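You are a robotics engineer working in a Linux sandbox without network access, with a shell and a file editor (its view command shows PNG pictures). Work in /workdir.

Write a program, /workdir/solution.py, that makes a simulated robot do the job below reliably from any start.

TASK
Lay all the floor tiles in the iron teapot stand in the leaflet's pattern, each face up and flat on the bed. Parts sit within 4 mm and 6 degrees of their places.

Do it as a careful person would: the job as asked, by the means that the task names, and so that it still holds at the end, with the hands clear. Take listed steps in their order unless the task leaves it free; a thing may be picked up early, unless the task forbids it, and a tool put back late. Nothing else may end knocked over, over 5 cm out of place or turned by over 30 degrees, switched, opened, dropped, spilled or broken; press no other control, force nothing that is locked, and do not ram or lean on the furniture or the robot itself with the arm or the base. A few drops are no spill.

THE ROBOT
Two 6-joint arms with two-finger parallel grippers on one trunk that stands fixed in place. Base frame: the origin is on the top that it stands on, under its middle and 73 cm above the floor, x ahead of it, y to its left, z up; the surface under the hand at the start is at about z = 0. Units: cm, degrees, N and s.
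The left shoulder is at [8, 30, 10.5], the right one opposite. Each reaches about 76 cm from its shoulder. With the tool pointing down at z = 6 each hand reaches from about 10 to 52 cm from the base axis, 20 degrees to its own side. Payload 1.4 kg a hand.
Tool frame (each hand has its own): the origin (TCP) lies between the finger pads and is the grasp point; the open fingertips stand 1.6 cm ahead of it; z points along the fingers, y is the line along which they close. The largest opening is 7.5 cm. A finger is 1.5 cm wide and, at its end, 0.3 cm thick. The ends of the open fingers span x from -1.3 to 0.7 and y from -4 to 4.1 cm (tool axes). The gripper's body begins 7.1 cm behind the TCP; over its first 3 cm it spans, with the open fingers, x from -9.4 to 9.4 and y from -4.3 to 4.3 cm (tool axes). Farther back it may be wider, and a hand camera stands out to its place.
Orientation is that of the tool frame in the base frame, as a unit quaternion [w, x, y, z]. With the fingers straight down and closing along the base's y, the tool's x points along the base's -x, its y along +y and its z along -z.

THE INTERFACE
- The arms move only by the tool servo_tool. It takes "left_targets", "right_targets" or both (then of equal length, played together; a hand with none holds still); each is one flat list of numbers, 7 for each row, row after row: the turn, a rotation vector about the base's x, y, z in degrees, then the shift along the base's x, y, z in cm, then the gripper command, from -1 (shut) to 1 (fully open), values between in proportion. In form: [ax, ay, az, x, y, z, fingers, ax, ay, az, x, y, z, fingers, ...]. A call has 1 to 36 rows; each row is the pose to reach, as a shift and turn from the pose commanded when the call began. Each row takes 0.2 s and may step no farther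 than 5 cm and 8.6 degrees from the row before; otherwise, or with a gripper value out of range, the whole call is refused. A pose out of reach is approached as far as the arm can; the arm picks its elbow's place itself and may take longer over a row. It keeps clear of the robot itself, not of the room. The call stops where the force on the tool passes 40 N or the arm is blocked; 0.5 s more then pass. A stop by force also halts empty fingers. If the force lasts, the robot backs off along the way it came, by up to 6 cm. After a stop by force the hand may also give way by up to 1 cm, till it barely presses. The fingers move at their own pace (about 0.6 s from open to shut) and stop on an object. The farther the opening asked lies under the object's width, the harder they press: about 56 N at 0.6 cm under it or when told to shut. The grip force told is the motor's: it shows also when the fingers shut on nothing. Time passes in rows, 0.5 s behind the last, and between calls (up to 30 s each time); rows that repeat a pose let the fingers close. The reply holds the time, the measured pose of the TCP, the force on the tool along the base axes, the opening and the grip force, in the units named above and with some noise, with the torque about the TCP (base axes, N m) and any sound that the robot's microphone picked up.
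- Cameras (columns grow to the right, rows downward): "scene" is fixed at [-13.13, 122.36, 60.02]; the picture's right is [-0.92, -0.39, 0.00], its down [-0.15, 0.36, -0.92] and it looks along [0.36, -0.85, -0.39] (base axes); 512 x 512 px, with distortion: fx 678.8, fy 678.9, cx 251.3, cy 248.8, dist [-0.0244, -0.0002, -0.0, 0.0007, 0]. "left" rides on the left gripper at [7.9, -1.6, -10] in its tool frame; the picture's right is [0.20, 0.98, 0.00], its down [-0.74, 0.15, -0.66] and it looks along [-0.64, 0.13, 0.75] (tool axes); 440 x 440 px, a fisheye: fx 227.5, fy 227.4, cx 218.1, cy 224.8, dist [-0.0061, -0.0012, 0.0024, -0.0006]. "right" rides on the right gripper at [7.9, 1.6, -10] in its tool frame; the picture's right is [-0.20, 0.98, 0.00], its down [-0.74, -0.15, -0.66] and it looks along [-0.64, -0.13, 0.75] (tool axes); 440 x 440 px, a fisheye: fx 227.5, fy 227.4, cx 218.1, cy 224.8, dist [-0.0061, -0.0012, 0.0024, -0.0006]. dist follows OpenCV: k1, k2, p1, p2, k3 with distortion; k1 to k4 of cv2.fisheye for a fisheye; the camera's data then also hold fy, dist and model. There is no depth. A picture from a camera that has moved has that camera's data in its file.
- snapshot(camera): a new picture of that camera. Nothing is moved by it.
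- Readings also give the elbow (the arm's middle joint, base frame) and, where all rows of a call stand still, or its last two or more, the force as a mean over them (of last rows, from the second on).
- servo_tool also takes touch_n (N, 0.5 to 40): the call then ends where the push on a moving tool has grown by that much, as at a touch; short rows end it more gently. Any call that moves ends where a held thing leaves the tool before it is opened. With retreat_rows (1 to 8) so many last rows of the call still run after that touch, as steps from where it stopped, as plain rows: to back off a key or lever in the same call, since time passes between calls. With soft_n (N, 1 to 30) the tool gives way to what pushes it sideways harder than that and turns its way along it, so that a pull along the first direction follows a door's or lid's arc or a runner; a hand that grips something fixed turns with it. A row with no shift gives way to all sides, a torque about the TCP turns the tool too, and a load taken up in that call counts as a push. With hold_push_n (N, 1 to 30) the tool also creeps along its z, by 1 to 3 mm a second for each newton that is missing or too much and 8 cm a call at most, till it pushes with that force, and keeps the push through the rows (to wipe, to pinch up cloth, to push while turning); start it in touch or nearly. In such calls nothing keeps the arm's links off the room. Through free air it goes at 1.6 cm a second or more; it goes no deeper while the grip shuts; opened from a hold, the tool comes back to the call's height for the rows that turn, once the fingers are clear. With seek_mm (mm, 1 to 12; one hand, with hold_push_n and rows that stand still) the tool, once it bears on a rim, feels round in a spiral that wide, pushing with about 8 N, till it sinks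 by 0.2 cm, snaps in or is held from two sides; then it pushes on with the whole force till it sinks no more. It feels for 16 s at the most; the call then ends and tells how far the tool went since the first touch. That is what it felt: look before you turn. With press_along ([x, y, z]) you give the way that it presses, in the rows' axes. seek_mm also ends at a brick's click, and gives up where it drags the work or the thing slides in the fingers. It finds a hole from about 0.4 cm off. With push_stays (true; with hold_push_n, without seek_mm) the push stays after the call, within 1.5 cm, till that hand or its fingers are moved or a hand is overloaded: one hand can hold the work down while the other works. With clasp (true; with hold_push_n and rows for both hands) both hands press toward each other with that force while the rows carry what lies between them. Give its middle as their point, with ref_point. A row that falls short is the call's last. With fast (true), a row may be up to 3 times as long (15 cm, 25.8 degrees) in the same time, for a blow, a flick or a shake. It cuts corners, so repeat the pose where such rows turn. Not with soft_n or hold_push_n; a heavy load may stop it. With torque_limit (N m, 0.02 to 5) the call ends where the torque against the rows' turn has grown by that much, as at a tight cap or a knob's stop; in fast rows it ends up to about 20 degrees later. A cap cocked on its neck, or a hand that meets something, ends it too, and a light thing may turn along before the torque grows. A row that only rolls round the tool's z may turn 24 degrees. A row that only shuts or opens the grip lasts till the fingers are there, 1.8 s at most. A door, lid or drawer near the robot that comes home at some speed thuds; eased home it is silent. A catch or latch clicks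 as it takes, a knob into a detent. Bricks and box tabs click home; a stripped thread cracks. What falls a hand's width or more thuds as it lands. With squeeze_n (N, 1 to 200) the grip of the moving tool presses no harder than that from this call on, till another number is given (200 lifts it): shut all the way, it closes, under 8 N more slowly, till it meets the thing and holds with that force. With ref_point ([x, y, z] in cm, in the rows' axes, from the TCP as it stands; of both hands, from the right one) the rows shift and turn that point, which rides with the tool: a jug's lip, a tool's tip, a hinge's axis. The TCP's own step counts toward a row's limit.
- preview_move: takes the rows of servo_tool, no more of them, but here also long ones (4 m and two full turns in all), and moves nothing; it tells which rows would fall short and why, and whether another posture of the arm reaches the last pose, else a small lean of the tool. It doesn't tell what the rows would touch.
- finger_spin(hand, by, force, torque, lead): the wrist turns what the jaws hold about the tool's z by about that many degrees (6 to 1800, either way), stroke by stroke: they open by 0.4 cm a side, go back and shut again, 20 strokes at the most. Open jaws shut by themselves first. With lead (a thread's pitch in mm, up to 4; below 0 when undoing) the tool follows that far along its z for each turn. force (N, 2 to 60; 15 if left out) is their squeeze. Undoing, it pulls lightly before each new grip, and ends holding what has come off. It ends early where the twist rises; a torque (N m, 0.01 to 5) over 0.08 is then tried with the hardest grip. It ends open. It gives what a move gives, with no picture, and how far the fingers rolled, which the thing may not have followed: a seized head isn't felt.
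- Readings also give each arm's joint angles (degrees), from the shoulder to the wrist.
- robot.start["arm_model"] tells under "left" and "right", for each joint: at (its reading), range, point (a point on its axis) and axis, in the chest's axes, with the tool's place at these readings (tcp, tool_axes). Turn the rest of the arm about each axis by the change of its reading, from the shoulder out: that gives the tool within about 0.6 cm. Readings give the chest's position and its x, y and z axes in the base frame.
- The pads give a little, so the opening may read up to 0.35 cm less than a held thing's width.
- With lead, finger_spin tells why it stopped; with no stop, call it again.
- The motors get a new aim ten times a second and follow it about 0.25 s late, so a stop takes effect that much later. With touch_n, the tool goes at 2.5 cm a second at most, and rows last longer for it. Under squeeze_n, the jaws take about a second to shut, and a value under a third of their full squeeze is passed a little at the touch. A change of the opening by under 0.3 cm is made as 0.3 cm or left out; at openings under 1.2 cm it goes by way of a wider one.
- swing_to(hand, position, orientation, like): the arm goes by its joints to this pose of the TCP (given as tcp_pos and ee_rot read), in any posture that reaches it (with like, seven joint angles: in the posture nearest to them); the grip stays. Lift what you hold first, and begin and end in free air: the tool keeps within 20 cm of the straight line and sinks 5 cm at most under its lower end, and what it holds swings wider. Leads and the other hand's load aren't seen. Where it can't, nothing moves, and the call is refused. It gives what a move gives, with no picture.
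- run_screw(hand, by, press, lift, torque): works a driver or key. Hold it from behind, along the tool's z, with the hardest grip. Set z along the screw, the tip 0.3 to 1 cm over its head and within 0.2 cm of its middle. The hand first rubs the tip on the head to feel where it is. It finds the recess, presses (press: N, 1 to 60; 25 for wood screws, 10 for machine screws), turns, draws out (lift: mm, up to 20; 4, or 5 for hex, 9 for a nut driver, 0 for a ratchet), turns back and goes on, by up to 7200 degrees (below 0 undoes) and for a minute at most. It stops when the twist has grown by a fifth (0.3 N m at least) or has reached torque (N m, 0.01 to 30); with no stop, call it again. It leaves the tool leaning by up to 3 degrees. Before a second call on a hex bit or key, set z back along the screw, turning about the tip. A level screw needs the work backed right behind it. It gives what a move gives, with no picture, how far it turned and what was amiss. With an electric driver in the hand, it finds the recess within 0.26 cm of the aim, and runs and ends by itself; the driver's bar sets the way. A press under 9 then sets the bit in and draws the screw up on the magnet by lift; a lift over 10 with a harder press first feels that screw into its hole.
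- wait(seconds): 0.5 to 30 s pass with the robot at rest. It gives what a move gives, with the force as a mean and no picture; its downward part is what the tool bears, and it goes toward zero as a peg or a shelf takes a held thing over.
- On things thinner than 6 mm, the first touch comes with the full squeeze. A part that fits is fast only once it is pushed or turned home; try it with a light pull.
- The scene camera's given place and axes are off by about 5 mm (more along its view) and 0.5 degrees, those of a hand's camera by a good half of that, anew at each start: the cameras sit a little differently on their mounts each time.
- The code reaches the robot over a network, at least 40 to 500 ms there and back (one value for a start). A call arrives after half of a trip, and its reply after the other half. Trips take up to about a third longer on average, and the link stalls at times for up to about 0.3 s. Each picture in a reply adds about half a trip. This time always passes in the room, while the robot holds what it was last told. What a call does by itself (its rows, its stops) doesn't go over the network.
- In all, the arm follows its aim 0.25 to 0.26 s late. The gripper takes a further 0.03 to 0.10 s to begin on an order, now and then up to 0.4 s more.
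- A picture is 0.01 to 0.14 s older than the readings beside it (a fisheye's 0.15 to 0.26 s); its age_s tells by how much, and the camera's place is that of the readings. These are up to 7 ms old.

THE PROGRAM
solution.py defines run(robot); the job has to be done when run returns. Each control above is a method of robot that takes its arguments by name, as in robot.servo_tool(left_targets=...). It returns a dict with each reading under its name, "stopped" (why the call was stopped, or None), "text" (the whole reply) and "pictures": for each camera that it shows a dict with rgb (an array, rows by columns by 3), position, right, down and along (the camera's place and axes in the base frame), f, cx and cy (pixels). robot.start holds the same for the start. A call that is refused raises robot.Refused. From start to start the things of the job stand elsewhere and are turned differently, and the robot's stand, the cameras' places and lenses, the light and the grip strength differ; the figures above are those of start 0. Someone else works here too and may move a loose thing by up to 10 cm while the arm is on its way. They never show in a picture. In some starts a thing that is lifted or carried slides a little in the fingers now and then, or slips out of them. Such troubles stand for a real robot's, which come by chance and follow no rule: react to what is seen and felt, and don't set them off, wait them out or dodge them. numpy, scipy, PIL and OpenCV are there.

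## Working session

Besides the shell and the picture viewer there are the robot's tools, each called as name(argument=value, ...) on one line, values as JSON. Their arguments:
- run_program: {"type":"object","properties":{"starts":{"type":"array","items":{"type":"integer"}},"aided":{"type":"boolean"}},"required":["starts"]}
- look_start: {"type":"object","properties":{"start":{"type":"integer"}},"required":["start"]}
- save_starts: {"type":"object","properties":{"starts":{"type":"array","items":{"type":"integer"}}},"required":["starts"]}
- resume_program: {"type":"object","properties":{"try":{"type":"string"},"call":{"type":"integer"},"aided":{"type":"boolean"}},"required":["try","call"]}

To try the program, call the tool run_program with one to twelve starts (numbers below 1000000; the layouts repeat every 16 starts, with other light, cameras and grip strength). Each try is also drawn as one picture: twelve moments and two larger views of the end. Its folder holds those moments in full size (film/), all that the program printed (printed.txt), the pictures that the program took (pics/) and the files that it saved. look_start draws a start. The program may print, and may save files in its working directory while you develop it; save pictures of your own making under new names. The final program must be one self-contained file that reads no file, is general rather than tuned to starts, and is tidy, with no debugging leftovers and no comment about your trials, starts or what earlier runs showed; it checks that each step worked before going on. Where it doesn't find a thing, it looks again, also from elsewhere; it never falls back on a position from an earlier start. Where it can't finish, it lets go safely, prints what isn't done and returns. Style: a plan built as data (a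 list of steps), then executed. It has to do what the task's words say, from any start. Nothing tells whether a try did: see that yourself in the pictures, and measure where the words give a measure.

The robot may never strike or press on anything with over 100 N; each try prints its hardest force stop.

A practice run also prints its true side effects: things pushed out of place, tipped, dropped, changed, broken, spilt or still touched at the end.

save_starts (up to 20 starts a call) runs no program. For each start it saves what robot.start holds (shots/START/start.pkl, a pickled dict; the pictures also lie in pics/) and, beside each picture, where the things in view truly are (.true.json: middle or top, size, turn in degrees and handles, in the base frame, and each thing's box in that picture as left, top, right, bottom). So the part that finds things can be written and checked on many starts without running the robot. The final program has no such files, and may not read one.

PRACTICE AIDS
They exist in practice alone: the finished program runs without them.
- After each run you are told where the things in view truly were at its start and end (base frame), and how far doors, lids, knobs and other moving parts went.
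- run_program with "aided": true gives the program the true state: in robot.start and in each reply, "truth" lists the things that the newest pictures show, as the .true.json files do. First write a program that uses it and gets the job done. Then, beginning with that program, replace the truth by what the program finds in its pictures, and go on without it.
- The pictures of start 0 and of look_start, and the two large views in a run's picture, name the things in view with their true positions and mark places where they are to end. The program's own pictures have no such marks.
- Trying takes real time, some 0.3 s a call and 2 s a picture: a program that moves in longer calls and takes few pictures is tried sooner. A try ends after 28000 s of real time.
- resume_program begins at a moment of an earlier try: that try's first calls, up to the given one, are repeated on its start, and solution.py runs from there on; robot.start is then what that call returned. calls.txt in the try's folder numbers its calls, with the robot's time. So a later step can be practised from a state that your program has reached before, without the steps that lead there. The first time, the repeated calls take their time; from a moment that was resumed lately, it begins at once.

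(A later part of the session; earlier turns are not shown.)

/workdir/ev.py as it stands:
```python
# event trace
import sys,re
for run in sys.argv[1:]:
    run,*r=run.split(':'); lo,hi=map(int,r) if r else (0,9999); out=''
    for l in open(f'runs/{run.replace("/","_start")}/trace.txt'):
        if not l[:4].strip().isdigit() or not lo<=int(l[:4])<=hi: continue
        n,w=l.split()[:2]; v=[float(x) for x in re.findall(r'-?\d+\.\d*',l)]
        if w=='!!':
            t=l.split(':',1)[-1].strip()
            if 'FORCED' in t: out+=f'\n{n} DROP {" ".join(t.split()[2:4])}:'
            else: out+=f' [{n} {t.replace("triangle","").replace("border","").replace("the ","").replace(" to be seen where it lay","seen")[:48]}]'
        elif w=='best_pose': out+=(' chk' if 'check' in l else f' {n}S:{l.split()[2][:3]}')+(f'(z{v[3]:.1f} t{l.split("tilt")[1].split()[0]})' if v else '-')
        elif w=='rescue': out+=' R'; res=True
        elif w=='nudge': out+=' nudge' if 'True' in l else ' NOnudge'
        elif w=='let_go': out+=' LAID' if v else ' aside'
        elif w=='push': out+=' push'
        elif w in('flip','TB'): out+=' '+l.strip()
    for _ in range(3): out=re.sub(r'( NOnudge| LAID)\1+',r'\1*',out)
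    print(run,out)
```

```bash
cd /workdir && cat src/70_choices.py
```

```text
# ------------------------------------------------------------------------------------ choosing

BITE = 0.32  # how far the visible fingertips reach down a tile's side
BODY_ZONE = 19  # as far ahead as this, the robot's own body may be in a hand's way
FAR_OUT, FULL_STRETCH = 69, 74.5  # distances from an arm's foot
SLACKS = (1.6, 1.1, 0.7)  # how much wider than a tile the fingers open, as room allows
STEP_BACK = shift(6 * Z)  # where the hands wait before and after passing a tile
RUN_UP, NUDGE_GAP = 1.0, 0.45  # a push and a nudge begin this far behind a tile
DRAG_OPENING = 3.0
# The hand's tilts, in degrees.
UPRIGHT = (0, 12, -12)
SLANTED = (*UPRIGHT, 25, -25, 35, -35, 43)
LEANS = (0, 57, -57)
STAND_OFFS = [(7, 0), (8, 20), (12, 35), (22, 45), (35, 55)]  # distances and tilts to look from
PUSHING = (-35, -20, 0, 20, 35, 45, 52, 58, 62, 64, 66, 68)


@dataclass(frozen=True)
class Grip:
    """A way to pinch a tile: across its width, or from a triangle's tip to its long side."""
    arm: Arm
    degrees: int
    tilt: int
    height: float

    def pose(self):
        """The hand in the tile's frame."""
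        depth = BITE if self.tilt in UPRIGHT else 1.3 * BITE
        return level(0, 0, self.degrees * DEG, self.height * (1 - depth / THICK)) @ turn(-self.tilt * DEG * Y)

    def same_as(self, other, kind):
        turned = wrap((self.degrees - other.degrees) * DEG, kind.period)
        return (self.arm, self.tilt) == (other.arm, other.tilt) and abs(turned) < DEG


@dataclass
class Carry:
    """A tile is taken with one grip and set down so that the hand has the other at the goal."""
    tile: Thing
    take: Grip
    leave: Grip
    goal: np.ndarray
    cost: float


@dataclass
class Push:
    """The fingers move from a pose along a stroke, and a thing with them."""
    thing: Thing
    arm: Arm
    start: np.ndarray
    stroke: np.ndarray
    manner: tuple = ()


def width_of(kind):
    return np.ptp(kind.outline[:, 1])


def second_hold(kind, first):
    """Given a hand's pose in the frame of a tile that it holds from the back, that of the other hand."""
    side = np.sign(first[0, 0])
    if len(kind.outline) == 3:  # by its faces, at the short side where the first hand leaves room
        middle = kind.outline[::2].mean(0) * [side, 1]
        return level(*middle, (270 - 45 * side) * DEG, THICK / 2) @ turn(90 * side * DEG * X) @ shift(-0.9 * Z)
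    beside = level(-2.2, 0, 0) if kind.proper in BORDERS else level(0, 0, 90 * DEG)
    return level(0, 0, flatten(first)[2]) @ beside @ turn(np.pi * Y) @ shift(-0.8 * Z)


def ways_out(hand):
    """The poses that draw the fingers from under a leaning tile."""
    away = 4 * hand[:3, 2] * [1, 1, 0.25]
    return shift(away) @ hand, shift(away + 6 * Z) @ hand


class Chooser:
    """Works out which hand can do what."""

    def __init__(self, world, mover):
        self.world, self.mover = world, mover
        self.table = np.array([(0, 0), *(arm.base[:2] for arm in world.arms)])
        self.setbacks, self.random = 0, np.random.default_rng(0)

    def whim(self):
        """A chance addition to a cost, so that a choice that keeps failing gives way to another."""
        return self.random.uniform(0, max(0, self.setbacks - 1))

    def note_table(self):
        """Wherever a thing has lain there is table, and in between too."""
        self.table = np.vstack([self.table, *map(self.world.outline, [self.world.stand, *self.world.loose()])])

    def is_free(self, outline, thing, margin):
        """Whether an outline lies on the table, with a margin to all but the thing."""
        world = self.world
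        others = [*FEET, *(world.outline(other) for other in world.things if thing not in (other, other.bearer))]
        if thing is not world.stand:
            others.append(placed(HANDLES, world.pose(world.stand)))
        return (outside(faces(self.table), outline).max() < 2 and self.from_leaflet(outline) > margin
                and all(gap(outline, other) > margin for other in others))

    def from_leaflet(self, outline):
        leaflet = self.world.leaflet
        return np.inf if leaflet is None else gap(outline, apply(leaflet, LEAFLET[[0, 3, 5, 2]])[:, :2])

    def reach_of(self, frame):
        return min(apart(frame, shift(arm.base)) for arm in self.world.arms)

    def slacks(self, grip, kind, frame, room):
        """By how much wider than the tile the fingers can open there, the most first."""
        q = self.mover.joints_for(grip.arm, frame @ grip.pose())
        return (more for more in SLACKS if room(q, width_of(kind) + more + 0.3) > 0)

    def grips(self, kind, frame, ignore, tilts=UPRIGHT):
        """The possible grips on a tile that lies at the frame, each with its cost."""
        found = {}
        for arm in self.world.arms:
            room = self.mover.gauge(arm, ignore)
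            for degrees, tilt in product(range(0, 360, 90 if kind.period < 2 else 180), tilts):
                grip = Grip(arm, degrees, tilt, kind.height)
                low, high = (self.mover.joints_for(arm, hand)
                             for hand in (frame @ grip.pose(), above(arm, frame @ grip.pose())))
                slack = low is not None and next(self.slacks(grip, kind, frame, room), 0)
                if slack and room(high, OPEN) > 0:
                    strain = max(0, 50 - low[2] / DEG) / 10 + max(0, abs(low[5]) / DEG - 100) / 10
                    found[grip] = abs(tilt) / 8 + strain - slack + apart(frame, shift(arm.base)) / 30
        return found

    def grips_on(self, tile, tilts=UPRIGHT):
        """The grips that can take a tile from where it lies, each with its cost."""
        frame, opening = self.world.pose(tile), width_of(tile.kind) + SLACKS[-1]
        return {grip: cost + 2 * tile.failures[grip] + self.whim()
                for grip, cost in self.grips(tile.kind, frame, [tile], tilts).items()
                if tile.failures[grip] < 2 and (
                    frame[0, 3] > BODY_ZONE or self.mover.gets_to(grip.arm, opening, frame @ grip.pose()))}

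    def grips_in(self, slot, offset=0):
        """The grips that can leave a tile in a slot, were the stand shifted by the offset."""
        stand = self.world.stand
        laid = [tile for tile in self.world.tiles if tile.bearer]
        return self.grips(slot.kind, self.world.pose(stand) @ shift(offset) @ slot.pose, [stand, *laid])

    def out_of_reach(self, offset=0):
        return [slot for slot in PATTERN if not (self.world.tile_in(slot) or self.grips_in(slot, offset))]

    @staticmethod
    def carries(tile, takes, leaves, goal):
        return [Carry(tile, take, leave, goal, takes[take] + leaves[leave])
                for take, leave in product(takes, leaves) if take.same_as(leave, tile.kind)]

    def into(self, slot, tiles):
        """The easiest way to carry one of the tiles straight into the slot, or None."""
        leaves = self.grips_in(slot)
        return cheapest([carry for tile in tiles
                         for carry in self.carries(tile, self.grips_on(tile), leaves, slot.pose)])

    def spots(self, tile, pairs):
        """Free spots on the table for a tile, those first that are handiest for one of the pairs of arms."""
        here, low, high = self.world.pose(tile)[:2, 3], self.table.min(0), self.table.max(0)

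        def bother(spot):
            stretch = min(max(abs(norm(spot - arm.base[:2]) - 29) for arm in pair) for pair in pairs)
            return max(stretch, 6) + 0.15 * norm(spot - here) + max(0, BODY_ZONE - spot[0]) + self.whim()
        grid = np.mgrid[low[0]:high[0]:2.5, low[1]:high[1]:2.5].reshape(2, -1).T if pairs else []
        return (spot for spot in sorted(grid, key=bother)[:300] if self.is_free(spot + rectangle(2, 2), tile, 2))

    def aside(self, tile, takes, wanted=None):
        """A way to a free spot from which the tile can be taken upright, by a wanted grip if given."""
        kind, here = tile.kind, self.world.pose(tile)
        for spot in self.spots(tile, {(take.arm, grip.arm) for take in takes for grip in wanted or takes}):
            found = []
            for yaw in np.arange(0, kind.period - DEG, 30 * DEG):
                goal = level(*spot, flatten(here)[2] + yaw)
                if self.is_free(placed(kind.outline, goal), tile, 2):
                    leaves = self.grips(kind, goal, [tile], {0} | {take.tilt for take in takes})
                    upright = {grip: cost for grip, cost in leaves.items() if grip.tilt in UPRIGHT}
                    onward = cheapest(self.carries(tile, upright, wanted or upright, None))
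                    found += [replace(carry, cost=carry.cost + onward.cost)
                              for carry in self.carries(tile, takes, leaves, goal) if onward]
            if found:
                return cheapest(found)
        return None

    def meeting(self, tile, holds):
        """The pose in the air between the arms in which both hands hold a tile most easily."""
        rooms = {arm: self.mover.gauge(arm, [tile]) for arm in holds}

        def ease(frame, arm):
            near, back = (self.mover.joints_for(arm, frame @ holds[arm] @ step) for step in (np.eye(4), STEP_BACK))
            if min(rooms[arm](q, OPEN) for q in (near, back)) < 1:
                return -np.inf
            return -(1 / (near - JOINT_LOW) + 1 / (JOINT_HIGH - near)).sum()
        across = sum(arm.side * hold[:3, 2] for arm, hold in holds.items())
        facing = turn(unit(np.cross(across, Y)) * np.arccos(unit(across) @ Y))
        frames = [level(ahead, aside, yaw * DEG, 18) @ turn(spin * DEG * Y) @ facing for ahead, aside, yaw, spin
                  in product((22, 28, 34), (0, 8, -8), (0, 30, -30), range(0, 360, 20))]
        return max(frames, key=lambda frame: min(ease(frame, arm) for arm in holds))

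    def leaning(self, tile, hold):
        """A pose of the hand from which the overturned tile in it falls on its back, or None."""
        arm, back = tile.bearer, tile.back * Y if tile.back else Z
        hanging = np.eye(4) if tile.back else inv(hold)
        lean = min((turn(angle * DEG * X) @ hanging for angle in LEANS), key=lambda lean: lean[2, :3] @ back)
        corners = apply(lean, tile.kind.corners)
        foot = np.r_[corners.mean(0)[:2], corners[:, 2].min()]
        ground = (corners - foot)[ConvexHull(corners[:, :2]).vertices, :2]
        room = self.mover.gauge(arm, [tile])
        for spot in self.spots(tile, [(arm,)]) if lean[2, :3] @ back < -0.5 else ():
            for frame in (level(*spot, yaw * DEG) for yaw in self.random.permutation(12) * 30):
                hand = frame @ shift(-foot) @ lean @ hold
                way = hand, *ways_out(hand)
                if (self.is_free(placed(ground, frame), tile, 1.2)
                        and all(room(self.mover.joints_for(arm, stop), arm.opening + 1) > 0 for stop in way)
                        and self.mover.gets_to(arm, arm.grip, *way)):
                    return hand
        return None

    def awkwardness(self, frame):
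        """How badly a tile lies there: near or far, close to the robot's body or behind the leaflet."""
        way_home = np.array([frame[:2, 3], self.nearest_arms(frame[:3, 3])[0].base[:2]])
        return (abs(self.reach_of(frame) - 29) + 2 * max(0, self.reach_of(frame) - FAR_OUT)
                + max(0, BODY_ZONE - frame[0, 3]) + 2 * max(0, 7 - self.from_leaflet(way_home)))

    def strokes(self, tile):
        """The free ways to push a tile: how awkward it then lies, where to begin and the stroke."""
        outline, here = self.world.outline(tile), self.world.pose(tile)
        for angle, length in product(np.arange(16) * np.pi / 8, (1.5, 4.0)):
            heading = level(0, 0, angle)
            along = heading[:3, 0]
            there = shift(length * along) @ here
            if self.reach_of(there) < max(self.reach_of(here), FAR_OUT) and all(
                    self.is_free(outline + part * length * along[:2], tile, margin)
                    for part, margin in [(0.4, -0.1), (0.8, -0.1), (1.2, 0.5)]):
                freed = bool(self.grips(tile.kind, there, [tile], SLANTED))
                cost = self.awkwardness(there) - 3 * freed + self.whim()
                for aside in (0, 0.8, -0.8) if self.reach_of(here) < BY_FOOT else (0,):
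                    behind = outline.mean(0) + placed(np.c_[-np.arange(0, 13, 0.1), np.full(130, aside)], heading)
                    tip = behind[np.argmax(outside(faces(outline), behind) > RUN_UP)]
                    tip += np.clip(self.reach_of(level(*tip, 0)) - FULL_STRETCH, 0, 0.6) * along[:2]
                    yield cost + abs(aside), tip, (RUN_UP + length) * along

    def push(self, tile):
        """The easiest push that frees a tile for the fingers or brings it nearer, or None."""
        rooms = {arm: self.mover.gauge(arm, [tile]) for arm in self.world.arms}
        options = []
        for (cost, tip, stroke), manner in product(self.strokes(tile), product(rooms, PUSHING, (0, 85, -85))):
            (arm, tilt, roll), across = manner, unit(np.cross(Z, stroke))
            cost += abs(tilt / 45) ** 3 + abs(roll) / 500 + 2 * tile.failures[arm] + 4 * tile.failures[manner]
            for veer in (0, 18, -18, 35, -35):
                start = (level(*tip, bearing(tip - arm.base[:2]) + veer * DEG, 0.9)
                         @ turn(-tilt * DEG * Y) @ turn(roll * DEG * Z))
                slant = across @ start[:3, 2] / start[2, 2]  # the fingers meet the tile above their tips
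                start = shift(-0.5 * slant * across) @ start
                options.append((cost + abs(veer) / 40, Push(tile, arm, start, stroke, manner)))
        found = []
        for cost, push in sorted(options, key=itemgetter(0)):
            q = self.mover.joints_for(push.arm, push.start) if len(found) < 150 else None
            if q is not None:
                way = [shift(part * push.stroke) @ push.start for part in (0, 0.5, 1)]
                way.append(above(push.arm, push.start))
                tight = -min(0, *(rooms[push.arm](self.mover.joints_for(push.arm, hand), 0) for hand in way))
                if tight < 1:
                    found.append((cost + 6 * tight + max(0, 33 - q[2] / DEG) / 4, push))
        return next((push for _, push in sorted(found, key=itemgetter(0))
                     if self.mover.gets_to(push.arm, 0, push.start, shift(push.stroke) @ push.start)), None)

    def nudge(self, tile, wishes):
        """The first wish, a length to push by and a side of the tile, that has room as a push; or None."""
        frame = self.world.pose(tile)
        rooms = {arm: self.mover.gauge(arm) for arm in self.nearest_arms(frame[:3, 3])}
        for length, (a, b, normal) in wishes:
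            middle = apply(frame, np.r_[(a + b) / 2, tile.kind.height])
            normal = unit(frame[:3, :3] @ normal * [1, 1, 0])
            for floor, tilt, arm, side in product(FLOORS, UPRIGHT, rooms, (90, -90)):
                start = (level(*(middle + 0.8 * normal)[:2], bearing(normal) + side * DEG, floor + 0.4)
                         @ turn(tilt * DEG * Y))
                if floor < middle[2] - 0.6 and all(rooms[arm](self.mover.joints_for(arm, hand), 0) > 0
                                                   for hand in (start, above(arm, start))):
                    return Push(tile, arm, start, -(NUDGE_GAP + length) * normal)
        return None

    def squaring(self, tile, goal):
        """A nudge flat on a side of a laid tile, which turns and shifts it toward its goal; or None."""
        ends = sides(placed(tile.kind.outline, inv(self.world.pose(tile)) @ goal))
        wishes = [((a + b - c - d) @ normal[:2] / 2, (a, b, normal))
                  for (a, b, _), (c, d, normal) in zip(sides(tile.kind.outline), ends)]
        return self.nudge(tile, sorted((wish for wish in wishes if wish[0] > -0.05), key=lambda wish: -wish[0]))

    def drag(self, tile, goal):
        """The push of one fingertip on top of a laid tile that shifts it to its goal, or None."""
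        middle, stroke = self.world.outline(tile).mean(0), (goal - self.world.pose(tile))[:3, 3]
        rooms = {arm: self.mover.gauge(arm) for arm in self.nearest_arms(goal[:3, 3])}
        for tilt, arm, side in product(UPRIGHT, rooms, (1, -1)):
            side *= np.sign(np.cross(stroke, goal[:3, 3] - arm.base)[2])  # the lesser turn of the wrist first
            start = (level(*middle, bearing(stroke) + 90 * side * DEG, BED + THICK + 0.4) @ turn(tilt * DEG * Y)
                     @ turn(8 * side * DEG * X) @ shift(side * DRAG_OPENING / 2 * Y))
            if all(rooms[arm](self.mover.joints_for(arm, hand), DRAG_OPENING) > 0
                   for hand in (start, above(arm, start))):
                return Push(tile, arm, start, stroke)
        return None

    def clearing(self, tile):
        """The nudge that gives a fallen tile the most room, or None."""
        world = self.world
        others = [world.outline(other) for other in world.tiles if other is not tile]
        others += [placed(part, world.pose(world.stand)) for part, top in RELIEF if top > BED]

        def cost(wish):
            length, (_, _, normal) = wish
            there = placed(tile.kind.outline, world.pose(tile) @ shift((0.15 - length) * normal))
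            return 0.1 * (length + self.whim()) - min(1.2, *(gap(there, other) for other in others))
        return self.nudge(tile, sorted(product(np.arange(0.3, 3, 0.2), sides(tile.kind.outline)), key=cost))

    def tow(self):
        """The push on the stand's rim or on a laid border that brings most slots within reach, or None."""
        stand = self.world.stand
        borders = [slot.pose[:3, 3] for slot in PATTERN if slot.kind in BORDERS and self.world.tile_in(slot)]
        walls = [side for side in sides(WITHIN_BORDERS[::-1]) if any(side[2] @ at < -1 for at in borders)]
        walls += [*sides(STAND_INSIDE[::-1]), *sides(STAND_OUTSIDE)]

        @cache
        def cost(*offset):
            there = self.world.pose(stand) @ shift(offset)
            return (len(self.out_of_reach(0.7 * np.array(offset))) + 0.02 * self.reach_of(there)
                    + 0.1 * norm(offset) - 1.5 * self.is_free(placed(STAND_OUTSIDE, there), stand, 1))
        return self.nudge(stand, sorted(product((2.0, 4.0), walls), key=lambda wish: cost(*-wish[0] * wish[1][2])))

    def way_in(self, slot):
        """Where a tile is to enter its slot, clear of its neighbours."""
        world = self.world
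        stand, outline = world.pose(world.stand), placed(slot.kind.outline, slot.aim)
        others = [placed(tile.kind.outline, inv(stand) @ world.pose(tile)) for tile in world.laid]
        others = [other for other in others + RIM_PARTS if gap(outline, other) < 0.9]

        def cost(offset):
            tight = [max(0.0, 0.27 - gap(outline + offset, other)) for other in others]
            return 6 * norm(tight) ** 2 + norm(offset) ** 2
        best = minimize(cost, np.zeros(2), method="Powell", options={"xtol": 0.01}).x
        return stand @ shift([*best.clip(-0.6, 0.6), slot.mouth - BED]) @ slot.aim

    def nearest_arms(self, point):
        return sorted(self.world.arms, key=lambda arm: abs(norm(point - arm.base) - 30))

    def viewpoints(self, point):
        """Arms and postures from which a camera sees the point, the nearest first."""
        rooms = {arm: self.mover.gauge(arm) for arm in self.nearest_arms(point)}
        for aside, (distance, tilt), arm, roll in product((0, 7, -7), STAND_OFFS, rooms, (0, 70, -70)):
            hand = (level(*point[:2], bearing(point - arm.base), point[2]) @ shift(aside * Y)
                    @ turn(-tilt * DEG * Y) @ turn(roll * DEG * Z) @ shift([3, 0, distance]))
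            q = self.mover.joints_for(arm, hand)
            if rooms[arm](q, OPEN) > 0.5 and not self.world.behind_leaflet(point, hand @ arm.mount):
                yield arm, hand


def cheapest(carries):
    return min(carries, key=lambda carry: carry.cost, default=None)
```

```bash
cd /workdir && cat src/80_skills.py
```

```text
# ------------------------------------------------------------------------------------ the work

# In cm and degrees: a tile is set right beyond the first, and is surely wrong beyond the second.
GOOD_ENOUGH, TOLERANCE = (0.29, 4.5), (0.45, 7)
FEELING = 0.13 * np.array([0 * X, X, -X, Y, -Y])
# Postures close to an arm's foot, to look from before anything is known:
# the first joint's angle, the fingertips' height, the hand's tilt and its roll.
FIRST_LOOKS = [(-90, 14, 0, 0), (-35, 14, 0, 0), (20, 14, 0, 0), (75, 14, 0, 0), (60, 22, 35, 0),
               (20, 22, 35, 0), (-15, 22, 35, 0), (-50, 22, 35, 0), (-45, 12, 0, -100), (50, 12, 0, 100)]


class Worker:
    """The steps of the job. Each one checks its result and raises Trouble if that is wrong."""

    def __init__(self, robot):
        self.world = World(robot, [Arm(robot, "left", 1), Arm(robot, "right", -1)])
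        self.mover = Mover(self.world)
        self.choose = Chooser(self.world, self.mover)
        self.surveys = 0

    # Finding things

    def survey(self):
        """Looks all round from both arms, and learns their errors and where things are."""
        world, mover, views = self.world, self.mover, []
        askew, self.surveys = 12 * ((self.surveys + 1) % 3 - 1), self.surveys + 1

        def go(arm, q):
            mover.follow(arm, mover.sweep(arm, arm.commanded(), q))
        for arm in world.arms:
            if world.stand:
                mover.park(arm)
            go(arm, arm.posture(arm.joints[0], 17, 14))
            mover.find_aim(arm, arm.commanded())
        for arm in world.arms:
            for heading, up, tilt, roll in FIRST_LOOKS:
                go(arm, arm.posture(heading * DEG, 17, up, tilt * DEG, (roll + askew) * DEG))
                views.append(world.picture(arm))
            go(arm, arm.parked)
        world.learn(views)
        self.count_tiles()

    def looks(self, point, count):
        """Pictures of a point, each from another side."""
        for arm, hand in islice(self.choose.viewpoints(point), count):
            try:
                self.mover.travel(arm, hand)
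            except NoWay:
                continue
            if arm.grip < OPEN and not self.world.held(arm):
                arm.set_fingers(OPEN)
            yield self.world.look(arm)

    def confirm(self, tile):
        """Looks at a tile from close by, and forgets it if it isn't there."""
        point = self.world.pose(tile)[:3, 3] + THICK * Z
        for view in self.looks(point, 4 if tile.bearer else 2):
            if tile.seen_in is view or tile not in self.world.things:
                return
        self.world.forget(tile)

    def find_stand(self):
        world = self.world
        if not any(map(world.shows_stand, self.looks(world.pose(world.stand)[:3, 3], 20))):
            raise Trouble("the stand isn't to be seen")

    def search_near(self, point):
        """Looks at a place from several sides, for tiles that may have fallen onto something."""
        world = self.world
        before = Counter({tile: tile.trust for tile in world.tiles})
        views = list(self.looks(point, 5))
        for tile in world.tiles:
            if (tile.kind in world.lost_at and not tile.bearer and apart(world.pose(tile), shift(point)) < 9
                    and tile.trust - before[tile] < len(views) - 1):
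                world.forget(tile)
        for kind in world.missing().elements() if views else ():
            seek(world, kind, views, point)

    def count_tiles(self):
        """Makes sure of doubtful tiles and looks for missing ones, unless a fallen one may cover them."""
        world, stand = self.world, self.world.pose(self.world.stand)
        near = [apply(stand, x * X + RIM * Z) for x in (-7, 7) if world.counted]
        afar = [apply(stand @ level(0, 0, n * np.pi / 4), out * X) for out in (40, 22) for n in range(8)]
        for number, point in enumerate(list(world.lost_at.values())):
            if not world.fallen and (number == 0 or world.missing()):
                self.search_near(point)
        while not world.fallen:
            for tile in sorted(world.tiles, key=lambda tile: (tile.trust > 2, -tile.nearest)):
                if world.is_doubtful(tile):
                    self.confirm(tile)
            if not world.missing():
                world.counted, world.lost_at = True, {}
                return self.choose.note_table()
            if near:
                self.search_near(near.pop())
            elif afar:
                list(self.looks(afar.pop(), 1))
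            else:
                raise Trouble("not found: " + ", ".join(kind.name for kind in world.missing()))

    # Fetching

    def gather(self):
        """Brings the tiles that lie beyond an upright grip's reach nearer, the nearest first."""
        world, choose = self.world, self.choose

        def distance(tile):
            return choose.reach_of(world.pose(tile))
        for _ in range(50):
            far = sorted((tile for tile in world.loose()
                          if distance(tile) > 42 and not choose.grips_on(tile)), key=distance)
            if not far:
                return
            if far[0].nearest > CLOSE_UP + 8:
                self.confirm(far[0])
                far[0].nearest = CLOSE_UP
            else:
                self.make_handy(far, PATTERN)
            self.count_tiles()
        raise Trouble("some tiles are still out of reach")

    def make_handy(self, tiles, slots):
        """Moves one of the tiles to where it is better placed for one of the slots."""
        for tile in tiles:
            takes = self.choose.grips_on(tile, SLANTED)
            wanted = {grip: cost for slot in slots if slot.kind is tile.kind
                      for grip, cost in self.choose.grips_in(slot).items()}
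            carry = self.choose.aside(tile, takes, wanted) or self.choose.aside(tile, takes)
            if carry:
                self.take(tile, carry.take)
                return self.set_aside(carry)
        for tile in tiles:
            push = self.choose.push(tile)
            if push:
                return self.push(push)
        self.confirm(tiles[0])
        raise Trouble(f"no hand can get at a {tiles[0].kind.name}")

    def arrive(self, arm, hand, tile):
        """Travels to over a pose at a tile and makes sure of the tile; gives the pose, corrected."""
        world, expected = self.world, self.world.pose(tile)
        self.mover.travel(arm, above(arm, hand))
        if not world.shows_tile(world.look(arm), tile):
            tile.trust = 1
            raise Trouble(f"a {tile.kind.name} isn't to be seen where it lay")
        if not is_near(world.pose(tile), expected, 1.0, 10):
            raise Trouble(f"a {tile.kind.name} doesn't lie as it was last seen")
        return shift((world.pose(tile) - expected)[:3, 3]) @ hand

    def push(self, push):
        """Draws the shut fingertips along the table, and a tile before them."""
        world, mover, arm, tile = self.world, self.mover, push.arm, push.thing
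        tile.failures.update([arm, push.manner])
        start = self.arrive(arm, push.start, tile)
        if not mover.gets_to(arm, 0, start, shift(push.stroke) @ start):
            raise NoWay(f"the {arm.name} hand can't come down to a {tile.kind.name}")
        press = 0.2 + 1.4 * np.sin(tilt_of(start)) ** 4
        way = [mover.reach(arm, shift(part * push.stroke) @ start)
               for part in np.linspace(0.05, 1, 24) ** 1.5]
        mover.alight(arm, start)
        mover.trail(arm, [mover.lowered(arm, q, press) for q in way])
        mover.lift_off(arm)
        pushed = shift(push.stroke - RUN_UP * unit(push.stroke)) @ world.pose(tile)
        world.put(tile, level(*flatten(pushed)), doubts(1.5, 0.005, 0.02, 20))
        tile.failures.clear()
        if world.look(arm) is not tile.seen_in:
            self.confirm(tile)

    def tow_stand(self):
        """Draws the stand a little nearer if it stands where some of its slots are out of reach."""
        world, mover = self.world, self.mover
        for _ in range(3):
            push = self.choose.out_of_reach() and self.choose.tow()
            if not push:
                return
            push.arm.set_fingers(0)
            mover.travel(push.arm, above(push.arm, push.start))
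            mover.alight(push.arm, push.start)
            mover.shove(push.arm, push.stroke)
            mover.glide(push.arm, push.arm.hand(push.arm.joints))
            mover.lift_off(push.arm)
            world.put(world.stand, shift(push.stroke) @ world.pose(world.stand), LYING)
            world.stir()
            self.find_stand()

    def take(self, tile, grip):
        """Pinches a tile by its upper edge, measures how it sits in the fingers and lifts it."""
        world, mover, arm, width = self.world, self.mover, grip.arm, width_of(tile.kind)
        tile.failures[grip] += 1
        if arm.grip < width:
            arm.set_fingers(OPEN)
        self.arrive(arm, world.pose(tile) @ grip.pose(), tile)
        hand = world.pose(tile) @ grip.pose()
        slacks = self.choose.slacks(grip, tile.kind, world.pose(tile), mover.gauge(arm, [tile]))
        if not any(mover.gets_to(arm, width + slack, hand) for slack in slacks):
            raise Trouble(f"no room for the fingers at a {tile.kind.name}")
        if grip.tilt in UPRIGHT or tile in world.fallen:
            mover.settle(arm, mover.reach(arm, hand), 0.16, 0.09)
        else:
            mover.alight(arm, hand)
        arm.set_fingers(0)
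        world.loosen(tile, ASKEW if tile in world.fallen else doubts(0.12, 0, 0, 1.5))
        measured = world.look(arm) is tile.seen_in
        if abs(arm.opening - width) > 0.3 or tile not in world.things:
            raise Trouble(f"the fingers missed a {tile.kind.name}")
        if measured:
            world.put(tile, world.pose(tile), doubts(0.02, 0.02, 0.3, 0.3), arm)
        else:
            world.put(tile, world.hand(arm) @ inv(grip.pose()), 1.5 * ASKEW, arm)
        mover.lift_off(arm)
        tile.failures.clear()

    def hand_for(self, tile, goal):
        """The pose of the hand that puts the held tile at the goal."""
        return goal @ inv(self.world.pose(tile)) @ self.world.hand(tile.bearer)

    def let_go(self, tile, bearer=None):
        """Leaves the held tile on the table or in the stand, and looks how it lies."""
        world, arm = self.world, tile.bearer
        lying = level(*flatten(world.pose(tile)), BED if bearer else 0.0)
        world.put(tile, lying, SET_DOWN, bearer)
        arm.set_fingers(arm.opening + 0.7)
        self.mover.lift_off(arm)
        arm.set_fingers(OPEN)
        if world.look(arm) is not tile.seen_in:
            self.confirm(tile)
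        if tile not in world.things:
            raise Trouble(f"a {tile.kind.name} doesn't lie where it was set down")

    def set_aside(self, carry):
        tile, arm = carry.tile, carry.take.arm
        self.mover.travel(arm, above(arm, carry.goal @ carry.leave.pose()))
        self.world.look(arm)
        if not self.choose.is_free(placed(tile.kind.outline, carry.goal), tile, 0.5):
            raise Trouble(f"the spot for a {tile.kind.name} is taken")
        self.mover.alight(arm, self.hand_for(tile, tile.kind.turned_like(carry.goal, self.world.pose(tile))))
        self.let_go(tile)

    # Laying

    def lay(self, slot):
        """Puts a tile into the slot unless one is there, and sets it right."""
        world = self.world
        if not world.tile_in(slot):
            self.tow_stand()
            self.make_room(slot)
            self.bring(slot)
        for _ in range(3):
            if not world.lies_right(slot, *GOOD_ENOUGH):
                self.set_right(slot)
        tile = world.tile_in(slot)
        if tile and not world.lies_right(slot, *TOLERANCE) and self.choose.grips_on(tile):
            world.unlay(tile)
        if not world.tile_in(slot):
            raise Trouble(f"the {slot} isn't in its place")

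    def make_room(self, slot):
        """Pushes back the laid tiles that crowd a slot."""
        for other in PATTERN:
            tile, entry = self.world.tile_in(other), placed(slot.kind.outline, self.choose.way_in(slot))
            if tile and gap(entry, self.world.outline(tile)) < 0.05:
                self.set_right(other)

    def bring(self, slot):
        world, kind = self.world, slot.kind
        for _ in range(8):
            if kind in world.missing():
                raise Trouble(f"a {kind.name} has gone from its place")
            carry = self.choose.into(slot, world.loose(kind))
            if carry:
                break
            self.make_handy(world.loose(kind), [slot])
        else:
            raise Trouble(f"no grip brings a {kind.name} into its place")
        tile, arm = carry.tile, carry.take.arm
        self.take(tile, carry.take)
        self.mover.travel(arm, above(arm, world.pose(world.stand) @ slot.pose @ carry.leave.pose()))
        self.check_hold(tile)
        self.insert(tile, slot)
        self.centre(tile, slot)
        self.let_go(tile, world.stand)
        if tile.support < 0.95:
            Seeker(world, tile, list(self.looks(world.pose(tile)[:3, 3] + THICK * Z, 3))).check_flat()

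    def check_hold(self, tile):
        """Looks at the tile in the fingers and at the stand under it."""
        world = self.world
        view = world.look(tile.bearer)
        slip = world.state[tile.part]
        if tile.seen_in is not view or norm(slip[:3]) > 0.55 or norm(slip[3:]) > 6 * DEG:
            raise Trouble(f"a {tile.kind.name} has slipped in the fingers")
        if not world.shows_stand(view):
            raise Trouble("the stand isn't where it was")

    def hover(self, tile, goal, height):
        """Settles the held tile where the shoulder alone will lower it to its goal."""
        mover, arm = self.mover, tile.bearer

        def posture():
            return mover.lowered(arm, mover.reach(arm, self.hand_for(tile, goal())), -height)
        for _ in range(3):
            mover.settle(arm, posture(), 0.05, 0.2)
            self.check_hold(tile)
            miss = untwist(inv(arm.hand(posture())) @ arm.hand(arm.joints))
            if max(norm(miss[:2]), abs(miss[5]) * tile.kind.radius) < 0.07:
                return

    def insert(self, tile, slot):
        """Lowers the held tile into its slot, feeling round for the way in if it catches."""
        world, mover, arm = self.world, self.mover, tile.bearer
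        height = BED + THICK + 0.65 - slot.mouth

        def mouth():
            return slot.kind.turned_like(self.choose.way_in(slot), world.pose(tile))
        self.hover(tile, mouth, height)
        mover.sink(arm, height + 0.3)
        for offset in FEELING:
            if self.depth_in(tile, slot) > 0.25:
                break
            mover.unload(arm)
            self.check_hold(tile)
            mover.slide(arm, world.pose(tile), mouth() @ shift(offset))
            mover.sink(arm, 0.5)
        world.stir()
        self.check_hold(tile)
        if self.depth_in(tile, slot) < 0.2 or apart(world.pose(tile), mouth()) > 1:
            raise Trouble("it doesn't go in")

    def depth_in(self, tile, slot):
        """How far the highest corner of the held tile's underside is below the slot's mouth."""
        return slot.mouth - apply(self.world.pose(tile), raised(tile.kind.outline, 0))[:, 2].max()

    def centre(self, tile, slot):
        """Slides the held tile, just clear of what bore it, to its exact place."""
        world, mover, arm = self.world, self.mover, tile.bearer
        mover.unload(arm)
        for _ in range(2):
            mover.slide(arm, world.pose(tile), world.goal(tile, slot.aim))
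            self.check_hold(tile)
            if apart(world.pose(tile), world.goal(tile, slot.aim)) < 0.09:
                break
        if self.depth_in(tile, slot) < 0.1:
            mover.sink(arm, 0.2)
            if self.depth_in(tile, slot) < 0.2:
                raise Trouble("it doesn't go in")
            mover.unload(arm)  # or the opening fingers would drag the neighbours along
        world.stir()

    def nudge(self, push):
        """Pushes a tile by a measured length with the shut fingertips."""
        world, mover, arm, tile = self.world, self.mover, push.arm, push.thing
        arm.set_fingers(0)
        q = mover.reach(arm, self.arrive(arm, push.start, tile))
        mover.settle(arm, mover.lowered(arm, q, -1.7), 0.07, 0.3)
        mover.sink(arm, 1.7)
        mover.unload(arm)
        mover.slide(arm, world.hand(arm), level(*flatten(shift(push.stroke) @ push.start)))
        self.withdraw(arm, tile, push.stroke - NUDGE_GAP * unit(push.stroke))

    def drag(self, push):
        """Rests one fingertip on a laid tile and slides that over the bed, by opening the fingers."""
        world, mover, arm, tile = self.world, self.mover, push.arm, push.thing

        def fingertip():
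            return world.hand(arm)[:3, 3] @ unit(push.stroke) + arm.opening / 2
        arm.set_fingers(DRAG_OPENING)
        mover.alight(arm, self.arrive(arm, push.start, tile))
        mover.sink(arm, 0.1)
        end = fingertip() + norm(push.stroke)
        while fingertip() < end - 0.07 and arm.grip < DRAG_OPENING + 2 * norm(push.stroke) + 0.7:
            arm.set_fingers(arm.grip + 0.32)
        self.withdraw(arm, tile, push.stroke)

    def withdraw(self, arm, tile, moved):
        """Takes a hand off a tile that it has moved by about so much."""
        world = self.world
        self.mover.lift_off(arm)
        arm.set_fingers(OPEN)
        world.stir()
        world.put(tile, shift(moved) @ world.pose(tile), 1.3 * SET_DOWN, tile.bearer)

    def set_right(self, slot):
        """Nudges a laid tile that lies askew, if there is room for that, or else drags it."""
        world, tile = self.world, self.world.tile_in(slot)
        if not tile:
            return
        goal = world.goal(tile, slot.aim)
        nudge = not is_near(world.pose(tile), goal, np.inf, 3) and self.choose.squaring(tile, goal)
        drag = self.choose.drag(tile, goal)
        if nudge:
            self.nudge(nudge)
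        elif drag:
            self.drag(drag)
        self.confirm(tile)

    def inspect(self):
        """Looks at every tile in the stand once more, and sets right what isn't."""
        for _ in range(3):
            last_seen = {tile: tile.seen_in for tile in self.world.laid}
            for tile, view in last_seen.items():
                if tile.seen_in is view:
                    self.confirm(tile)
            if all(self.world.lies_right(slot, *GOOD_ENOUGH) for slot in PATTERN):
                return
            for slot in PATTERN:
                self.lay(slot)
        wrong = [str(slot) for slot in PATTERN if not self.world.lies_right(slot, *TOLERANCE)]
        if wrong:
            raise Trouble("not right: " + ", ".join(wrong))

    # After trouble

    def recover(self):
        """Frees the hands, finds the stand and the tiles again and picks up those that have fallen."""
        world = self.world
        if not world.counted:
            return
        self.raise_hands()
        self.find_stand()
        self.empty_hands()
        for stray in set(world.laid) - set(map(world.tile_in, PATTERN)):
            world.unlay(stray)
        for _ in range(6):
            self.count_tiles()
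            self.park_hands()
            if not world.fallen:
                return
            self.rescue(world.fallen[0])
        raise Trouble("a fallen tile can't be picked up")

    def rescue(self, tile):
        """Lays a fallen tile face up on the bare table, or else pushes it to where it has more room."""
        world, choose = self.world, self.choose
        carry = choose.aside(tile, choose.grips_on(tile) or choose.grips_on(tile, SLANTED))
        if not carry:
            push = choose.clearing(tile)
            if push:
                self.nudge(push)
            return world.forget(tile)
        self.take(tile, carry.take)
        world.stir()
        if tile.kind in TILES or carry.take.tilt not in UPRIGHT:
            return self.set_aside(carry)
        if not tile.back:
            self.hand_over(tile)
        return self.put_down(tile)

    def hand_over(self, tile):
        """Passes a tile that is held from its back to the other hand."""
        mover, giver, taker = self.mover, tile.bearer, self.mover.other(tile.bearer)
        first = self.hand_for(tile, np.eye(4))
        holds = {giver: first, taker: second_hold(tile.kind, first)}
        meeting = self.choose.meeting(tile, holds)
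        near, back = ({arm: mover.reach(arm, meeting @ hold @ step) for arm, hold in holds.items()}
                      for step in (np.eye(4), STEP_BACK))
        taker.grip = OPEN
        for arm in holds:
            mover.swing(arm, back[arm])
        try:
            for arm in holds:
                mover.settle(arm, near[arm], 0.12, 0.12, limit=1.0)
            taker.set_fingers(0)
            if taker.opening < 1:
                raise Trouble(f"the {taker.name} hand missed a {tile.kind.name}")
            self.world.put(tile, meeting, ASKEW, taker)
        finally:
            mover.other(tile.bearer).set_fingers(OPEN)
            for arm in (mover.other(tile.bearer), tile.bearer):
                mover.glide(arm, arm.hand(back[arm]))

    def put_down(self, tile):
        """Leaves the held tile on the table. If it was overturned, it then has to be found anew."""
        mover, arm, hold = self.mover, tile.bearer, self.hand_for(tile, np.eye(4))
        hand = None if tile.kind in TILES else self.choose.leaning(tile, hold)
        if hand is not None:
            mover.travel(arm, above(arm, hand))
            mover.alight(arm, hand)
            self.world.forget(tile)
            self.world.lost_at[tile.kind.proper] = hand[:3, 3]
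            arm.set_fingers(arm.opening + 1)
            for stop in ways_out(hand):
                mover.glide(arm, arm.hand(mover.reach(arm, stop)))
            return
        degrees, tilt = round(flatten(hold)[2] / (90 * DEG)) % 4 * 90, round(np.arcsin(hold[2, 0]) / DEG)
        carry = self.choose.aside(tile, {Grip(arm, degrees, tilt, tile.kind.height): 0})
        if carry:
            self.set_aside(carry)
        else:
            mover.sink(arm, 2)
            self.let_go(tile)

    def raise_hands(self):
        for arm in self.world.arms:
            tile = self.world.held(arm)
            if tile:
                arm.set_fingers(0)
                if arm.opening < 1:
                    self.world.forget(tile)
            elif arm.opening > arm.grip + 0.5:
                arm.set_fingers(arm.opening + 0.7)
            self.mover.rise(arm)
            if arm.adrift:
                self.mover.regain(arm)
            elif self.world.hand(arm)[0, 3] < BODY_ZONE and not tile:
                self.mover.park(arm)

    def empty_hands(self):
        for tile in filter(None, map(self.world.held, self.world.arms)):
            self.put_down(tile)

    def park_hands(self):
        for arm in self.world.arms:
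            self.mover.park(arm)

    def clear_hands(self):
        self.raise_hands()
        self.empty_hands()
        self.park_hands()
```

```bash
cd /workdir && cat src/90_plan.py && cat dev_near.py dev_run.py && cat a56.py && diff <(cat src_033/*.py) <(cat src/*.py) | wc -l
```

```text
# ------------------------------------------------------------------------------------ the plan

@dataclass
class Step:
    what: str
    action: object
    arguments: tuple = ()
    tries: int = 16


PLAN = [
    Step("find the stand, the leaflet and the tiles", Worker.survey, tries=3),
    Step("fetch the far tiles", Worker.gather, tries=20),
    *(Step(f"lay the {slot}", Worker.lay, (slot,)) for slot in PATTERN),
    Step("check the whole pattern", Worker.inspect, tries=4),
]
LAST_STEP = Step("take the hands away", Worker.clear_hands, tries=3)


def carry_out(worker, step):
    for attempt in range(step.tries):
        worker.choose.setbacks = attempt
        try:
            if attempt and step is not LAST_STEP:
                worker.recover()
            step.action(worker, *step.arguments)
            return True
        except Exception as trouble:  # whatever it is, the hands have to end up safe
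            print(f"{step.what}: {trouble}")
    return False


def run(robot):
    worker = Worker(robot)
    for number, step in enumerate(PLAN):
        if not carry_out(worker, step):
            print("Not done:", "; ".join(left.what for left in PLAN[number:]))
            break
    if not carry_out(worker, LAST_STEP):
        print("Not done:", LAST_STEP.what)
def _near(s):
    w,c=s.world,s.choose
    for _ in range(12):
        T=sorted((t for t in w.loose() if w.pose(t)[0,3]<14 and c.reach_of(w.pose(t))<20),key=lambda t:c.reach_of(w.pose(t)))
        if not T: return
        s.make_handy(T[:1],[q for q in PATTERN if q.kind is T[0].kind][-1:])
    raise Trouble('loop')
PLAN[1:]=[Step('near',_near)]
import traceback,sys
np.set_printoptions(precision=2,suppress=True,linewidth=200)
def six(T): return untwist(T)/[1,1,1,DEG,DEG,DEG]
TRACE=[]; SAID=[]
_print=print
def note(*a): TRACE.append(f'{ROBOT.n:4d} '+' '.join(str(x) for x in a))
def print(*a):
    note('!!',*a); SAID.append(1)
    if len(SAID)<3 or 'Not done' in a[0]: _print(ROBOT.n,' '.join(map(str,a))[:110])
    if sys.exc_info()[1] and not isinstance(sys.exc_info()[1],Trouble): note('TB',traceback.format_exc())
def _desc(w,t): return f'{t.kind.name} {flatten(w.pose(t))/[1,1,DEG]}'
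def _err(w,t,F=None):
    S=inv(w.pose(w.stand))@(w.pose(t) if F is None else F); s=min([s for s in PATTERN if s.kind is t.kind.proper],key=lambda s:apart(s.pose,S))
    return np.r_[(S-s.aim)[:3,3],tilt_of(S)/DEG,wrap(flatten(inv(s.pose)@S)[2],t.kind.period)/DEG]
def _hook(cls,name,before=None,after=None):
    f=getattr(cls,name)
    def g(s,*a,**k):
        if before: note(name,before(s,*a))
        r=f(s,*a,**k)
        if after: note('  '+name,after(s,r,*a))
        return r
    setattr(cls,name,g)
_hook(Worker,'take',lambda s,t,g:f'{_desc(s.world,t)} {g.arm.name} {g.degrees} {g.tilt}',lambda s,r,t,g:f'{six(g.pose()@inv(s.hand_for(t,np.eye(4))))} open {g.arm.opening}')
_hook(Worker,'push',lambda s,p:f'{_desc(s.world,p.thing)} {p.arm.name} tilt {tilt_of(p.start)/DEG:.0f} {p.stroke}')
_hook(Worker,'set_aside',lambda s,c:flatten(c.goal)/[1,1,DEG])
_hook(Worker,'confirm',lambda s,t:_desc(s.world,t),lambda s,r,t:_desc(s.world,t) if t in s.world.things else 'GONE')
_hook(Worker,'check_hold',None,lambda s,r,t:f'{_err(s.world,t)} slip {s.world.state[t.part]/[1,1,1,DEG,DEG,DEG]}')
_hook(Worker,'let_go',None,lambda s,r,t,b=None:f'{_err(s.world,t) if b else ""}')
_in=lambda s,q: _err(s.world,s.world.tile_in(q)) if s.world.tile_in(q) else None
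_hook(Worker,'set_right',lambda s,q:f'{q.kind.name} {_in(s,q)}',lambda s,r,q:_in(s,q))
_hook(Worker,'nudge',None,lambda s,r,p:f'True {p.stroke}')
_hook(Worker,'drag',None,lambda s,r,p:f'True {p.stroke}')
_hook(Worker,'rescue',lambda s,t:_desc(s.world,t))
_hook(Worker,'search_near',lambda s,p:p)
_hook(Seeker,'best_pose',None,lambda s,r,p,*a:f'{s.kind.name} merit {r[0]:.2f} {flatten(r[1])/[1,1,DEG]} z {r[1][2,3]:.2f} tilt {tilt_of(r[1])/DEG:.0f}'+' check'*len(a))
_hook(Seeker,'enter',None,lambda s,r,F:f'{_desc(s.world,s.tile)} z {F[2,3]:.1f} tilt {tilt_of(F)/DEG:.0f}'+(f' back {s.tile.back} {s.unlike_back(F,1):.3f} {s.unlike_back(F,-1):.3f}' if s.tile.back else ''))
_hook(Chooser,'leaning',None,lambda s,r,t,h:None if r is None else f'{r[:3,3]} q {s.mover.reach(t.bearer,r)/DEG}')
_hook(Chooser,'meeting',None,lambda s,r,t,h:f'{r[:3,3]} '+' '.join(str(s.mover.reach(a,r@h[a])//DEG) for a in h))
_hook(Worker,'hand_over',None,lambda s,r,t:t.bearer.opening)
def _held(m,a): return [f'{_err(m.world,t)} lag {(a.commanded()-a.joints)/DEG}' for t in m.world.tiles if t.bearer is a]
for _n in ('slide','sink','unload'): _hook(Mover,_n,None,lambda s,r,a,*b:_held(s,a))
_hook(Worker,'hover',None,lambda s,r,t,g,h:f'goal {_err(s.world,t,g())}')
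_hook(Worker,'inspect',None,lambda s,r:' '.join('%.1f,%.1f,%.1f'%tuple(_in(s,q)[[0,1,4]]*[10,10,1]) for q in PATTERN))
_hook(World,'learn',None,lambda s,r,v:f'{len(s.things)} leaflet {s.leaflet is not None} '+'; '.join(_desc(s,t)+str(t.trust) for t in s.things))
_run=run
def run(robot):
    global ROBOT
    ROBOT=Logged(robot)
    try: _run(ROBOT)
    finally:
        _print('real',round(time.time()-ROBOT.t0),'cpu',round(time.process_time())); open('trace.txt','w').write('\n'.join(TRACE)+'\n'); ROBOT.save()
_hook(Mover,'shove',lambda s,a,st:f'{_desc(s.world,s.world.stand)} {st} from {s.world.hand(a)[:3,3]}'); _hook(Worker,'find_stand',None,lambda s,r:_desc(s.world,s.world.stand))
from a55 import *
for run,n,at in (('034_start92',54,(0,20)),('034_start134',0,(6,16)),('033_start137',390,(14,-23)),('033_start137',600,(12,-42)),('033_start137',880,(1,-17)),('031_start152',150,(7,-45)),('034_start116',0,(13,-23)),('033_start210',1130,(0,15))):
    K=data(run)[1]; k,w,v=restore(run,min(m for m in K if m>=n)); t=min(w.tiles,key=lambda t:norm(w.pose(t)[:2,3]-at)); print(run,t.kind.name,flatten(w.pose(t)))
    for h in (-60,-20):
        for a in w.arms: a.parked=a.posture(h*DEG,17,12)
        G=k.choose.grips(t.kind,w.pose(t),[t],SLANTED); print(h,[f'{g.arm.name[0]}{g.degrees}/{g.tilt}' for g in sorted(G,key=G.get)])
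        if not G: options(k,t,5)
314
```

```bash
cd /workdir && cat a55.py; ls runs | grep -E "start(12|28|44|60|76|92|108|124|140|156)$"; for r in 034/156 034/92; do python3 ev.py $r | head -30; done
```

```text
from a51 import *
def options(k,tile,top=7):
    self=k.choose; got=[]
    k.mover.gets_to=lambda arm,op,a,b:(got.append((arm,a,b)),len(got)>=top)[1]
    self.push(tile)
    for arm,a,b in got:
        q=k.mover.joints_for(arm,a); print('  ',arm.name,(b-a)[:2,3],a[:2,3],'tilt %.0f'%(tilt_of(a)/DEG),(q/DEG).round(),detail(k,arm,q,0)[:75])
if __name__=='__main__':
  for run,n in (('034_start92',54),):
    k,w,v=restore(run,n); t=min(w.tiles,key=lambda t:w.pose(t)[0,3]); print(flatten(w.pose(t)))
    print([(round(c,1),tip.round(1),s[:2].round(1)) for c,tip,s in sorted(k.choose.strokes(t),key=itemgetter(0))])
    for h in (-60,-20):
        for a in w.arms: a.parked=a.posture(h*DEG,17,12)
        print(h); options(k,t,12)
008_start12
018_start60
020_start92
031_start140
033_start156
034_start140
034_start156
034_start60
034_start92
034/156  push
034/92  push [56 left hand can't come down to a large ] push push [136 left arm has no free way] [142 left arm has no free way] [145 left arm stopped: stopped in row 3 (left hand): ] [145 take hands away]
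```

look_start(start=12)

```text
t: 0.0
left_tcp_pos: [39.72, 29.44, 11.43]
left_ee_rot: [-0.006, -0.004, 1.0, -0.006]
left_wrist_force: [0.5, 0.2, -0.1]
left_wrist_torque: [-0.02, 0.0, 0.02]
left_gripper_width: 7.51
left_grasp_force: 0.0
left_joint angles: [0.5, 25.2, 0.0, 76.2, 79.3, 89.3, 0.8]
left_elbow: [19.21, 29.9, 34.41]
right_tcp_pos: [39.78, -29.55, 12.17]
right_ee_rot: [-0.01, 0.003, 1.0, 0.004]
right_wrist_force: [1.0, 0.4, 0.4]
right_wrist_torque: [-0.04, -0.03, -0.03]
right_gripper_width: 7.51
right_grasp_force: 0.0
right_joint angles: [0.4, 25.9, 0.0, 73.6, 81.6, 89.5, 0.7]
right_elbow: [19.48, -29.89, 34.31]
chest position: [-0.01, -0.01, 10.51]
chest axes: [[1.0, 0.0, 0.0], [0.0, 1.0, 0.0], [0.0, 0.0, 1.0]]
pictures: runs/035_start12/pics/000_scene.png, runs/035_start12/pics/000_right.png, runs/035_start12/pics/000_left.png
```

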